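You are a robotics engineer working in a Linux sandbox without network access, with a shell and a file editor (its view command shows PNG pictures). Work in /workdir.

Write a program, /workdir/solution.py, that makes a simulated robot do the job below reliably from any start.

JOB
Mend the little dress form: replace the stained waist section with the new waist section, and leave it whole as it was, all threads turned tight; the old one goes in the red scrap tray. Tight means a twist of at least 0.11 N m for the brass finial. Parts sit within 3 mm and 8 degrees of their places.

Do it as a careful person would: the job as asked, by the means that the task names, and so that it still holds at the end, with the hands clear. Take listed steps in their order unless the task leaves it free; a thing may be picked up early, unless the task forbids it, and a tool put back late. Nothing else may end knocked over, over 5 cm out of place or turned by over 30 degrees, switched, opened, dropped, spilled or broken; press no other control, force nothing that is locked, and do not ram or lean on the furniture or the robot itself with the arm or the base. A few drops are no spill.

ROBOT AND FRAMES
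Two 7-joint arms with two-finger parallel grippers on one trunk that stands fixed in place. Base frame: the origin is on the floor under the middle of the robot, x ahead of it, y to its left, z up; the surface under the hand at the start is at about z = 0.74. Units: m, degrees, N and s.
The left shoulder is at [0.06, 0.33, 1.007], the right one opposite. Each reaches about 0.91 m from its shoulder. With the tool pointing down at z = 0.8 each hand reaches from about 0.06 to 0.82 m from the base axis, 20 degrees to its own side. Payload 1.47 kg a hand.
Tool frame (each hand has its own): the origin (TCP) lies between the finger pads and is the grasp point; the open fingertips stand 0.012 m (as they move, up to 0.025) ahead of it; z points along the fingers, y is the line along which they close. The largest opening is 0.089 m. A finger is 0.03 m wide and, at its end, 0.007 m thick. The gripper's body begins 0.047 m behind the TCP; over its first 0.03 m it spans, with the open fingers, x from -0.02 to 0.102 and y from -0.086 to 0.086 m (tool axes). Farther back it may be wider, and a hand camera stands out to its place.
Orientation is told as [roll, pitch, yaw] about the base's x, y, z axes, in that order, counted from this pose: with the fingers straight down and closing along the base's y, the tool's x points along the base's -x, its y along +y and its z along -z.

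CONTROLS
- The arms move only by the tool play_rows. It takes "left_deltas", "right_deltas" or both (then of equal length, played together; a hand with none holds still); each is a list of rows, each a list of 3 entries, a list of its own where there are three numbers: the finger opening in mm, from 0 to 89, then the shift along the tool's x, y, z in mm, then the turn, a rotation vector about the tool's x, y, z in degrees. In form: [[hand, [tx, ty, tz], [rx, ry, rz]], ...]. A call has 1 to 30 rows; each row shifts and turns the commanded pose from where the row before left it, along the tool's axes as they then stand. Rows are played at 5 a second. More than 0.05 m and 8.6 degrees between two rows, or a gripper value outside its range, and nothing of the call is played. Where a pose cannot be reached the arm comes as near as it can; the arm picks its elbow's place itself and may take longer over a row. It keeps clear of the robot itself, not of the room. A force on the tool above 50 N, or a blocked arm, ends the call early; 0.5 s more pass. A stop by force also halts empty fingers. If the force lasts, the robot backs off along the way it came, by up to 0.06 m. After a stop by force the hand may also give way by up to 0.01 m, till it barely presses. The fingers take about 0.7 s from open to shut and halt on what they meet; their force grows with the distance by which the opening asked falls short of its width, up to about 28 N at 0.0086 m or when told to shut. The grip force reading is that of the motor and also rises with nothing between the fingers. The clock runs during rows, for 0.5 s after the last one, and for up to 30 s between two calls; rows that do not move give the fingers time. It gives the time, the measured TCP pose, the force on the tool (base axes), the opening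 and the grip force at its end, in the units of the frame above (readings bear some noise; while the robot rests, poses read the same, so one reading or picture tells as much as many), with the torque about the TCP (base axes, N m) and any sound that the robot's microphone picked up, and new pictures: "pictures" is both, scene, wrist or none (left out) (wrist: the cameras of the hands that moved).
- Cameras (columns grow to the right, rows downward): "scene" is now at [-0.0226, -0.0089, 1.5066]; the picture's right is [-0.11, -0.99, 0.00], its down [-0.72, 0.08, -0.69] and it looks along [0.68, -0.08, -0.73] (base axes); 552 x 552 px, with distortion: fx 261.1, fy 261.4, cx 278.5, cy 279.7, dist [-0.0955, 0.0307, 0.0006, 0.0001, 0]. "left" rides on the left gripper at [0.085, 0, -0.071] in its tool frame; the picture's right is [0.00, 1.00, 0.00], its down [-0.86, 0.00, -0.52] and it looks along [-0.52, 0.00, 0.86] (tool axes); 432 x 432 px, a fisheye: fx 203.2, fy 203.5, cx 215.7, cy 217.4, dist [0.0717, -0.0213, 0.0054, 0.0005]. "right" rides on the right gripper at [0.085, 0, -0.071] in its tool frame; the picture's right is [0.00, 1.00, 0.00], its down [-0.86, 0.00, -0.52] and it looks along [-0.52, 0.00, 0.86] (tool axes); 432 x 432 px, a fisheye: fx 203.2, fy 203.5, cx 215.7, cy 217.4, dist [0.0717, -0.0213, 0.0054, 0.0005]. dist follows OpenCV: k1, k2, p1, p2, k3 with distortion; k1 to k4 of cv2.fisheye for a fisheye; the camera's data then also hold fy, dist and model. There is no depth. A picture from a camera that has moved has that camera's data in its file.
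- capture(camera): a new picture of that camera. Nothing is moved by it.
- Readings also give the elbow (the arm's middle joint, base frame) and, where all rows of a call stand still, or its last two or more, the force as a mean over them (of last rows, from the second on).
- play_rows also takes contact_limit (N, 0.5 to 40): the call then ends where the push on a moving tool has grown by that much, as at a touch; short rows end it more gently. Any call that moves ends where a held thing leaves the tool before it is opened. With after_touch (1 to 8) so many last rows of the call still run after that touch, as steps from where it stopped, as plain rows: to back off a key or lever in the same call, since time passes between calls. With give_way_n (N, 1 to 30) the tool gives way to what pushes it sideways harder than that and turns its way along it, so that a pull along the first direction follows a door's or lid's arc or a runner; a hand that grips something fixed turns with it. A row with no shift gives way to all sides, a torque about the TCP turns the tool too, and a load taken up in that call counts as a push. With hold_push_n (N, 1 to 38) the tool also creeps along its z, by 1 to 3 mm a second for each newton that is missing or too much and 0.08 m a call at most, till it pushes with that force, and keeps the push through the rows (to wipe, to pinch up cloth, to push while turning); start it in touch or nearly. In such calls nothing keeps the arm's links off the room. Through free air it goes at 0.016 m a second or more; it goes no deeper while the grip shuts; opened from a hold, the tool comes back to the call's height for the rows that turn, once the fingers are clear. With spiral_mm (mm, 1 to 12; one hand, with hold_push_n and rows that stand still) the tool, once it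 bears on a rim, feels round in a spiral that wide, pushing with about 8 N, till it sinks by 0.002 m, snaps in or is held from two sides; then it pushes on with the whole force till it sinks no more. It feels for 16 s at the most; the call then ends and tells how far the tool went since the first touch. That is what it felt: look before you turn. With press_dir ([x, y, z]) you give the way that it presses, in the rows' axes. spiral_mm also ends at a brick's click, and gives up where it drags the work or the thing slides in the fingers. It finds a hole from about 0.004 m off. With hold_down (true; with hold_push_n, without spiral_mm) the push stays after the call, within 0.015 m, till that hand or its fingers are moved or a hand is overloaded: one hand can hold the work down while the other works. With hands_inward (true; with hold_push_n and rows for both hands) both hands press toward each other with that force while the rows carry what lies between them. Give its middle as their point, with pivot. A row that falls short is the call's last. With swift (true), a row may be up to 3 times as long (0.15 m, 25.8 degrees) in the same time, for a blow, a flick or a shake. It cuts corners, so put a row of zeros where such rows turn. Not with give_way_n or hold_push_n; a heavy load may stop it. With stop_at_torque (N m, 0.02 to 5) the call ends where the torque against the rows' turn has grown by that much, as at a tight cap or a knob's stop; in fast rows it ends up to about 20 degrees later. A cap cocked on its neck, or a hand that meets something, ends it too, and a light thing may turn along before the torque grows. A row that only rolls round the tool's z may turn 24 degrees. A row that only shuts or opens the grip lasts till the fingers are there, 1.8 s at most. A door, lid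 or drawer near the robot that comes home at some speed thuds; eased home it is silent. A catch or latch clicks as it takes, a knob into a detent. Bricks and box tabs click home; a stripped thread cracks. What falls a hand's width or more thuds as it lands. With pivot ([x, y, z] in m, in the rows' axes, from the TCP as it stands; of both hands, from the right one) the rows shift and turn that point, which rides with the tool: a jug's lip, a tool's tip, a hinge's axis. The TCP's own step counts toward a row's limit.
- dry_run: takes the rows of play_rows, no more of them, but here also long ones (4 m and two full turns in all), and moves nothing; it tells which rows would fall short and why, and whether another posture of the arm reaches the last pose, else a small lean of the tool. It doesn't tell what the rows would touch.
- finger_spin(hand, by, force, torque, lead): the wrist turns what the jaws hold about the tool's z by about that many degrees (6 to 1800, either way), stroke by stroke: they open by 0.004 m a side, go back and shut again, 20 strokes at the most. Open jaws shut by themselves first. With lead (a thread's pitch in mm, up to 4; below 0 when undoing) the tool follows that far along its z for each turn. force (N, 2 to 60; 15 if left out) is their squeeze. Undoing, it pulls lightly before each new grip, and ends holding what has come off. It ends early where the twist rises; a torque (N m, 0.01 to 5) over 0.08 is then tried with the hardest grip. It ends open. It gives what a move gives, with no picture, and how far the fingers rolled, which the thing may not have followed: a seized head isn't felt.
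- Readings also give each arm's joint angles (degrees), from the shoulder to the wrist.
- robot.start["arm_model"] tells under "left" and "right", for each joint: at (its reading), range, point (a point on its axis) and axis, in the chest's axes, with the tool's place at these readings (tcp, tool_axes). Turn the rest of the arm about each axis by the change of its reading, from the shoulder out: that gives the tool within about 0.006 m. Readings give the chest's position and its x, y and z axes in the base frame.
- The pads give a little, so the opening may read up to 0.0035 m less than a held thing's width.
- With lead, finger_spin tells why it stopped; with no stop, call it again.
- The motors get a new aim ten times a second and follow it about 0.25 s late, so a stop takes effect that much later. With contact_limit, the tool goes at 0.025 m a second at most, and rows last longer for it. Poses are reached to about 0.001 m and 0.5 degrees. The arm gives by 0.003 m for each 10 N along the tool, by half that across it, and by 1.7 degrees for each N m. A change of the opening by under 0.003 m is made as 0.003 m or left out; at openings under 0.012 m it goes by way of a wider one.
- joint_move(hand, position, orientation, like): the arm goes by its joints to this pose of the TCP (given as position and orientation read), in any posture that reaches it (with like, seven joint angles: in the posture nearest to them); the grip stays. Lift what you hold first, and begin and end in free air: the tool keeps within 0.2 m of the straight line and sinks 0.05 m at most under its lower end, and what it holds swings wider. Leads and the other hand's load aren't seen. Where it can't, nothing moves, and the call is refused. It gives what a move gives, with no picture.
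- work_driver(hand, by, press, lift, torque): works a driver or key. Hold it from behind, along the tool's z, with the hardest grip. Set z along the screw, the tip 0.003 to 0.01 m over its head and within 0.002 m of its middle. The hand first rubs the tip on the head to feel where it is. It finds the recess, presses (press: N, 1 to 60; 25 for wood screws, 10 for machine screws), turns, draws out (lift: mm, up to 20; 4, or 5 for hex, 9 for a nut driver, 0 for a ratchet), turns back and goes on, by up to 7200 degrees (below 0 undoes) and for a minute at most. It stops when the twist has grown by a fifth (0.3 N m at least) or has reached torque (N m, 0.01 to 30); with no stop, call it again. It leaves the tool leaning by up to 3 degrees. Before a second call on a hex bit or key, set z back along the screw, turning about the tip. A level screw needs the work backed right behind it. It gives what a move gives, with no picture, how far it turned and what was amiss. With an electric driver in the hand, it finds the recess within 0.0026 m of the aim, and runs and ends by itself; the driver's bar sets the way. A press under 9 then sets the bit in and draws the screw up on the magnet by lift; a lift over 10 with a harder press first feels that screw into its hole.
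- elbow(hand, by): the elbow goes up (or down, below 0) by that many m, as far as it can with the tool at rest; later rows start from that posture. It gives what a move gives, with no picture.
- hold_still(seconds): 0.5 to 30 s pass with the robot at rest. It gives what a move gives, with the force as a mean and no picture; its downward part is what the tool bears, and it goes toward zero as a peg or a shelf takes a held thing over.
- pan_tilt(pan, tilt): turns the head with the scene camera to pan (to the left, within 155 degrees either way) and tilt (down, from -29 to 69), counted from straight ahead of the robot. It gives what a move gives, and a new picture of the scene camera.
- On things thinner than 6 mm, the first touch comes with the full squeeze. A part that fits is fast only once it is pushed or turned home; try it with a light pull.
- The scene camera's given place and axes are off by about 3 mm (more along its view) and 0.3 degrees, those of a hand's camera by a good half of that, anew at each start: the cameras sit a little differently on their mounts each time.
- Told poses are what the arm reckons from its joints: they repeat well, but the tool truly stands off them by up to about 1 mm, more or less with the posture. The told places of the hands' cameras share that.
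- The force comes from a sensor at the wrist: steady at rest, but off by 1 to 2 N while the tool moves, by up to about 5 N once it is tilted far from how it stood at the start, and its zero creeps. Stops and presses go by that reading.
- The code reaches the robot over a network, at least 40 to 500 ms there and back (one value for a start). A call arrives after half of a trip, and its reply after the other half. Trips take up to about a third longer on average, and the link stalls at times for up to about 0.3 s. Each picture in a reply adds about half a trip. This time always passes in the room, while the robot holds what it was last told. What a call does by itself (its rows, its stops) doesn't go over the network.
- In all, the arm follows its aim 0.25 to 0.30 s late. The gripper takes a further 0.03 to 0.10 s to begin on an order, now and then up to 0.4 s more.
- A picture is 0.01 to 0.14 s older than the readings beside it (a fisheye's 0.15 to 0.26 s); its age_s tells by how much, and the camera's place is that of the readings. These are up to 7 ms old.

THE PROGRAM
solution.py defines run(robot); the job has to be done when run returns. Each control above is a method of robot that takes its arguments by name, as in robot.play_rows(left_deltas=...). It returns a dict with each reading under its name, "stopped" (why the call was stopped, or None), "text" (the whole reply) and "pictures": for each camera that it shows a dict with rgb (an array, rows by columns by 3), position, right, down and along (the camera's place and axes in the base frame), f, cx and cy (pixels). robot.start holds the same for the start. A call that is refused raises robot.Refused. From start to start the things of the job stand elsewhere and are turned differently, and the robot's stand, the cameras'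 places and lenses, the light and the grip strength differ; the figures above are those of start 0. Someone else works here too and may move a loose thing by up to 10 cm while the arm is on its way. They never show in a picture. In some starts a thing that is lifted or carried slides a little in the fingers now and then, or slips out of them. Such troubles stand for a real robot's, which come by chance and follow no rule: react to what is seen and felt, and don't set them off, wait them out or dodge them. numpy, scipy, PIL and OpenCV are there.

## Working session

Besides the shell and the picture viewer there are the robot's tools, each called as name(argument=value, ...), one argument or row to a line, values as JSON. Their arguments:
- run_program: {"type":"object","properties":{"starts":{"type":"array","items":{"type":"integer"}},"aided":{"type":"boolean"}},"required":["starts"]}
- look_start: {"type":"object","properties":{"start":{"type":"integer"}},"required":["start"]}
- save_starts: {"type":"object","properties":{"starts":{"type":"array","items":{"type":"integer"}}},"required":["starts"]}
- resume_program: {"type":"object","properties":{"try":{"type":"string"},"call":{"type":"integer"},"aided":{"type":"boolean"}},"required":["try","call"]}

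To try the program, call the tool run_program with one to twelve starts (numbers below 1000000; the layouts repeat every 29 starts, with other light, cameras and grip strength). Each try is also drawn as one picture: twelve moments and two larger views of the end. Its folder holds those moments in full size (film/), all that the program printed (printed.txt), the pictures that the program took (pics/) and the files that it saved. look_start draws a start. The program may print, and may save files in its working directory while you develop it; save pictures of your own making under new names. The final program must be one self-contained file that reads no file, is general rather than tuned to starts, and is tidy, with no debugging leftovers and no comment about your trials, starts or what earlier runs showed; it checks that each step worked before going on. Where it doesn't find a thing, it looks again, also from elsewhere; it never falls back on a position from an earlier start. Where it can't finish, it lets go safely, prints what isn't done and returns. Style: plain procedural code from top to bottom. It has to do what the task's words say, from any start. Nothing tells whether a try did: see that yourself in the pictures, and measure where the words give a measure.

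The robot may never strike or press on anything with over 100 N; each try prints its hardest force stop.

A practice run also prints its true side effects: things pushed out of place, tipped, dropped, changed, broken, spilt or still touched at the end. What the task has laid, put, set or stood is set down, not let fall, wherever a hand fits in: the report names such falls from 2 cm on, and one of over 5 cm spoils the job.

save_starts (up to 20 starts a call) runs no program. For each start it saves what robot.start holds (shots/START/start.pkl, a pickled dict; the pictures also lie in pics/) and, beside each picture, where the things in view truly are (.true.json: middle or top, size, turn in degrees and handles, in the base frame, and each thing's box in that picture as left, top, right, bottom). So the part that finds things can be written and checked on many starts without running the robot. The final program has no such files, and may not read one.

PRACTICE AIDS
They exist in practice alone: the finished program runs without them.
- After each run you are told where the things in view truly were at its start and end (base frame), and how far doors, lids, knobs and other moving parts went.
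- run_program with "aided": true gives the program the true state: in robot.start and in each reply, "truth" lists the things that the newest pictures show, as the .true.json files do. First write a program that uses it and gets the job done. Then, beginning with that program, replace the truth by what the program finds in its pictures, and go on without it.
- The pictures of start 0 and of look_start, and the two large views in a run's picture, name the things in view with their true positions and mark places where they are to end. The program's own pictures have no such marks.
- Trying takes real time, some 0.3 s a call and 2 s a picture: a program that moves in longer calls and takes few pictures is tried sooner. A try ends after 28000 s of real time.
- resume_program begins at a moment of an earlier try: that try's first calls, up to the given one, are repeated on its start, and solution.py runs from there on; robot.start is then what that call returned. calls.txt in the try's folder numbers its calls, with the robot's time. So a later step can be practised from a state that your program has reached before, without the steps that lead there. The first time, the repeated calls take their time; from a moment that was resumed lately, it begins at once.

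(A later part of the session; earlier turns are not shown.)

run_program(
  starts=[0,1],
  aided=true,
)

```text
start 0: the program ran to its end; ended at 189 s after 90 calls; force stops 5, the hardest at 80 N; side effects: form scrap was pushed out of place; picture: runs/008_start0/film.png
truly, at the start (base frame, m): dress form foot middle [0.585, 0.008, 0.86], turned -95.0 degrees; seat section middle [0.588, 0.008, 0.806], turned -95.0 degrees; hip section middle [0.588, 0.008, 0.828], turned -95.0 degrees; new waist section middle [0.553, 0.171, 0.755], turned -96.0 degrees; rib section middle [0.583, 0.008, 0.872], turned -95.0 degrees; bust section middle [0.581, 0.008, 0.894], turned -95.0 degrees; chest section middle [0.582, 0.008, 0.916], turned -95.0 degrees; shoulder section middle [0.586, 0.008, 0.938], turned -95.0 degrees; neck block middle [0.586, 0.008, 0.959], turned -95.0 degrees; brass finial middle [0.585, 0.008, 0.986], turned -95.0 degrees; stained waist section middle [0.586, 0.008, 0.85], turned -95.0 degrees; red scrap tray top [0.483, -0.154, 0.744], turned -91.0 degrees; red scrap tray middle [0.483, -0.154, 0.752], turned -91.0 degrees; green spares tray middle [0.553, 0.171, 0.746], turned -96.0 degrees
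truly, at the end (base frame, m): dress form foot middle [0.394, 0.083, 0.86], turned -39.0 degrees; seat section middle [0.396, 0.085, 0.806], turned -38.0 degrees; hip section middle [0.396, 0.085, 0.828], turned -39.0 degrees; new waist section middle [0.553, 0.171, 0.755], turned -96.0 degrees; rib section middle [0.393, 0.081, 0.872], turned -38.0 degrees; bust section middle [0.391, 0.079, 0.894], turned -39.0 degrees; chest section middle [0.392, 0.08, 0.916], turned -39.0 degrees; shoulder section middle [0.395, 0.083, 0.938], turned -39.0 degrees; neck block middle [0.394, 0.083, 0.959], turned 34.0 degrees; brass finial middle [0.394, 0.083, 0.991], turned -13.0 degrees; stained waist section middle [0.395, 0.083, 0.85], turned -39.0 degrees; red scrap tray top [0.453, -0.075, 0.744], turned -86.0 degrees; green spares tray middle [0.553, 0.171, 0.746], turned -96.0 degrees; red scrap tray middle [0.453, -0.075, 0.752], turned -86.0 degrees
e from after the stop); the commanded pose is now the measured one
 t 161.1 [0.4023, 0.0866, 0.9038] [-2.3, 73.9, 117.5] F [-3.5, -1.4, -3.9] M [0.11, 0.35, -0.01] gap 0.0592 27.1 q [-9.9, -14.3, 29.0, 164.8, 128.9, 59.4, -153.7] stopped in row 5 (left hand): the force on the tool passed its limit at 79 N (the readings are from after the stop); the commanded pose is now the measured one
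STOP stopped in row 1 (left hand): the force on the tool changed by as much as was asked; the commanded pose now lies on the row's line, as far along as the tool got
down t 162.2 [0.4027, 0.0871, 0.9056] [-2.9, 74.1, 116.9] F [-2.7, 0.4, -3.5] M [0.06, 0.2, -0.1] gap 0.0592 27.7 q [-9.9, -14.5, 28.8, 164.8, 128.8, 59.6, -153.7] stopped in row 1 (left hand): the force on the tool changed by as much as was asked; the commanded pose now lies on the row's line, as far along as the tool got
   truth bust section [0.398, 0.082, 0.894] -52.0 0 [0.882, 0.905]
 t 169.1 [0.594, 0.1073, 1.0192] [0.5, 69.9, 85.1] F [1.3, -0.3, 0.3] M [0.03, 0.08, -0.2] gap 0.0889 0.1 q [-12.9, 22.8, 15.6, 100.3, 65.7, 79.6, -120.4] None
wall 384.99381160736084
at t 173.4 [0.3692, 0.1054, 0.8808] [-0.8, 69.9, 84.4] F [4.9, 4.1, 2.9] M [-0.13, 0.04, 0.0] gap 0.0825 3.5 q [-13.2, 2.4, 16.0, 150.4, 78.5, 72.5, -151.7] None
rib section t 175.2 [0.3633, 0.1031, 0.8799] [0.4, 69.9, 85.0] F [-3.6, 3.8, 2.6] M [-0.09, 0.02, -0.15] gap 0.0205 0.1 q [-13.0, 2.3, 16.2, 150.9, 78.3, 72.6, -151.5] None
 t 177.9 [0.3678, 0.101, 1.0203] [-0.6, 69.6, 84.6] F [1.2, -0.2, -0.3] M [-0.02, 0.08, -0.18] gap 0.02 0.1 q [-16.1, -21.0, 16.2, 148.0, 75.0, 85.3, -128.7] None
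   truth rib section [0.393, 0.08, 0.872] -36.0 0 [0.861, 0.883]
   truth dress form foot [0.394, 0.082, 0.86] -38.0 0 [0.74, 0.981]
 t 179.7 [0.3137, 0.0944, 0.9955] [0.4, 70.1, 106.8] F [0.9, -0.9, 0.1] M [0.06, 0.06, -0.1] gap 0.02 0.1 q [-8.5, -56.3, 22.1, 174.6, 97.6, 71.9, -114.6] None
 t 180.6 [0.3139, 0.0945, 0.9947] [0.3, 70.1, 106.7] F [1.0, -0.9, -0.2] M [0.02, 0.07, -0.11] gap 0.02 0.0 q [-8.5, -56.0, 22.1, 174.5, 97.6, 71.9, -114.9] None
down t 181.5 [0.3139, 0.0945, 0.9948] [0.3, 70.1, 106.7] F [1.0, -0.9, -0.1] M [0.04, 0.07, -0.11] gap 0.02 0.1 q [-8.5, -56.0, 22.1, 174.5, 97.6, 71.9, -114.9] None
   truth rib section [0.393, 0.08, 0.872] -36.0 0 [0.861, 0.883]
 t 187.4 [0.5945, 0.1071, 1.0188] [0.8, 70.1, 85.7] F [1.5, -0.4, 0.2] M [0.04, 0.1, -0.23] gap 0.0889 0.1 q [-17.2, 23.3, 20.8, 100.7, 64.4, 77.9, -119.9] None
wall 427.9040596485138

start 1: the program ran to its end; ended at 205 s after 97 calls; force stops 0; side effects: none; picture: runs/008_start1/film.png
truly, at the start (base frame, m): dress form foot middle [0.559, 0.029, 0.86], turned -111.0 degrees; seat section middle [0.562, 0.028, 0.806], turned -111.0 degrees; hip section middle [0.562, 0.028, 0.828], turned -111.0 degrees; new waist section middle [0.575, 0.193, 0.755], turned -89.0 degrees; rib section middle [0.557, 0.03, 0.872], turned -111.0 degrees; bust section middle [0.555, 0.031, 0.894], turned -111.0 degrees; chest section middle [0.556, 0.03, 0.916], turned -111.0 degrees; shoulder section middle [0.56, 0.029, 0.938], turned -111.0 degrees; neck block middle [0.559, 0.029, 0.959], turned -111.0 degrees; brass finial middle [0.559, 0.029, 0.986], turned -111.0 degrees; stained waist section middle [0.56, 0.029, 0.85], turned -111.0 degrees; red scrap tray top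 [0.482, -0.175, 0.744], turned -105.0 degrees; red scrap tray middle [0.482, -0.175, 0.752], turned -105.0 degrees
truly, at the end (base frame, m): dress form foot middle [0.559, 0.029, 0.86], turned -111.0 degrees; seat section middle [0.562, 0.029, 0.806], turned -111.0 degrees; hip section middle [0.562, 0.029, 0.828], turned -111.0 degrees; new waist section middle [0.575, 0.193, 0.755], turned -89.0 degrees; rib section middle [0.281, -0.043, 0.751], turned -119.0 degrees; bust section middle [0.393, -0.044, 0.751], turned -120.0 degrees; chest section middle [0.303, 0.063, 0.751], turned -117.0 degrees; shoulder section middle [0.404, 0.067, 0.751], turned -120.0 degrees; neck block middle [0.362, 0.24, 0.75], turned -106.0 degrees; brass finial middle [0.281, 0.22, 0.757], turned 19.0 degrees; stained waist section middle [0.56, 0.029, 0.85], turned -111.0 degrees; red scrap tray top [0.482, -0.175, 0.744], turned -105.0 degrees; red scrap tray middle [0.482, -0.175, 0.752], turned -105.0 degrees; green spares tray middle [0.575, 0.193, 0.746], turned -89.0 degrees; pressing cloth middle [0.519, 0.441, 0.756], its own corners [[0.473, 0.546, 0.741], [0.46, 0.4, 0.74], [0.577, 0.387, 0.741], [0.589, 0.536, 0.741]], 30% lying open
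t 170.6 [0.3896, -0.0495, 0.9802] [1.1, 69.8, -119.0] F [0.1, -0.4, 0.1] M [-0.03, 0.02, 0.05] gap 0.0581 24.3 q [-25.1, -51.3, 55.3, 164.6, 127.5, 63.7, -113.6] None
 t 172.9 [0.3892, -0.0497, 0.7851] [-0.8, 69.9, -121.0] F [-0.1, -0.5, 0.3] M [-0.04, 0.02, 0.04] gap 0.0581 24.3 q [29.0, 16.2, -3.4, 157.9, 144.2, 65.5, -175.2] None
STOP stopped in row 1 (right hand): the force on the tool changed by as much as was asked; the commanded pose now lies on the row's line, as far along as the tool got
down t 174.8 [0.3901, -0.0502, 0.7653] [-1.0, 70.0, -121.2] F [-0.2, -1.0, 1.7] M [-0.02, 0.01, 0.03] gap 0.0581 24.2 q [37.0, 21.8, -10.9, 156.7, 145.4, 70.7, -175.0] stopped in row 1 (right hand): the force on the tool changed by as much as was asked; the commanded pose now lies on the row's line, as far along as the tool got
   truth bust section [0.393, -0.044, 0.751] -120.0 0 [0.74, 0.762]
 t 181.7 [0.5235, -0.0655, 1.02] [0.3, 69.8, -110.6] F [-0.2, -0.5, 0.4] M [-0.05, 0.0, 0.01] gap 0.0886 0.1 q [37.8, -5.8, -22.5, 134.8, 94.9, 48.1, -125.4] None
wall 288.96977496147156
at t 185.6 [0.5559, 0.0219, 0.8848] [0.5, 70.0, -110.6] F [-0.2, -0.5, 0.4] M [-0.04, 0.01, 0.0] gap 0.0794 0.1 q [42.4, 22.1, -19.7, 123.8, 119.5, 53.6, -143.5] None
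rib section t 187.0 [0.5543, 0.0221, 0.8852] [0.5, 70.0, -110.4] F [-2.5, -1.4, 1.2] M [-0.02, -0.02, 0.04] gap 0.0522 24.7 q [42.5, 21.9, -19.7, 124.0, 119.5, 53.7, -143.6] None
 t 189.6 [0.5554, 0.0224, 1.0197] [0.5, 70.0, -110.5] F [-0.2, -0.4, 0.2] M [-0.03, -0.01, -0.01] gap 0.0522 24.8 q [44.0, 5.8, -19.1, 122.4, 103.7, 43.0, -124.6] None
   truth rib section [0.559, 0.031, 1.007] -111.0 0 [0.995, 1.018]
   truth dress form foot [0.559, 0.029, 0.86] -111.0 0 [0.74, 0.981]
 t 192.2 [0.279, -0.0487, 0.9803] [-0.3, 70.0, -120.6] F [0.0, -0.3, 0.2] M [-0.04, 0.02, 0.02] gap 0.0522 25.2 q [50.5, -50.0, 5.1, 171.0, 148.6, 13.3, -147.5] None
 t 194.2 [0.2799, -0.0503, 0.8183] [-0.3, 70.0, -120.6] F [-0.1, -0.2, 0.2] M [-0.05, 0.02, 0.02] gap 0.0522 24.8 q [19.4, -4.8, 24.4, 176.7, 162.3, 63.3, -175.4] None
down t 195.1 [0.2801, -0.0501, 0.8185] [-0.3, 70.0, -120.5] F [-0.1, -0.4, 0.2] M [-0.04, 0.03, 0.03] gap 0.0522 24.9 q [19.5, -4.8, 24.4, 176.7, 162.3, 63.2, -175.4] None
   truth rib section [0.281, -0.043, 0.751] -119.0 0 [0.74, 0.762]
 t 202.4 [0.5226, -0.0648, 1.0207] [0.5, 69.8, -110.8] F [-0.1, -0.5, 0.4] M [-0.03, 0.01, 0.01] gap 0.0886 0.0 q [37.5, -6.2, -22.0, 135.0, 95.2, 47.6, -125.4] None
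wall 314.45636081695557
```

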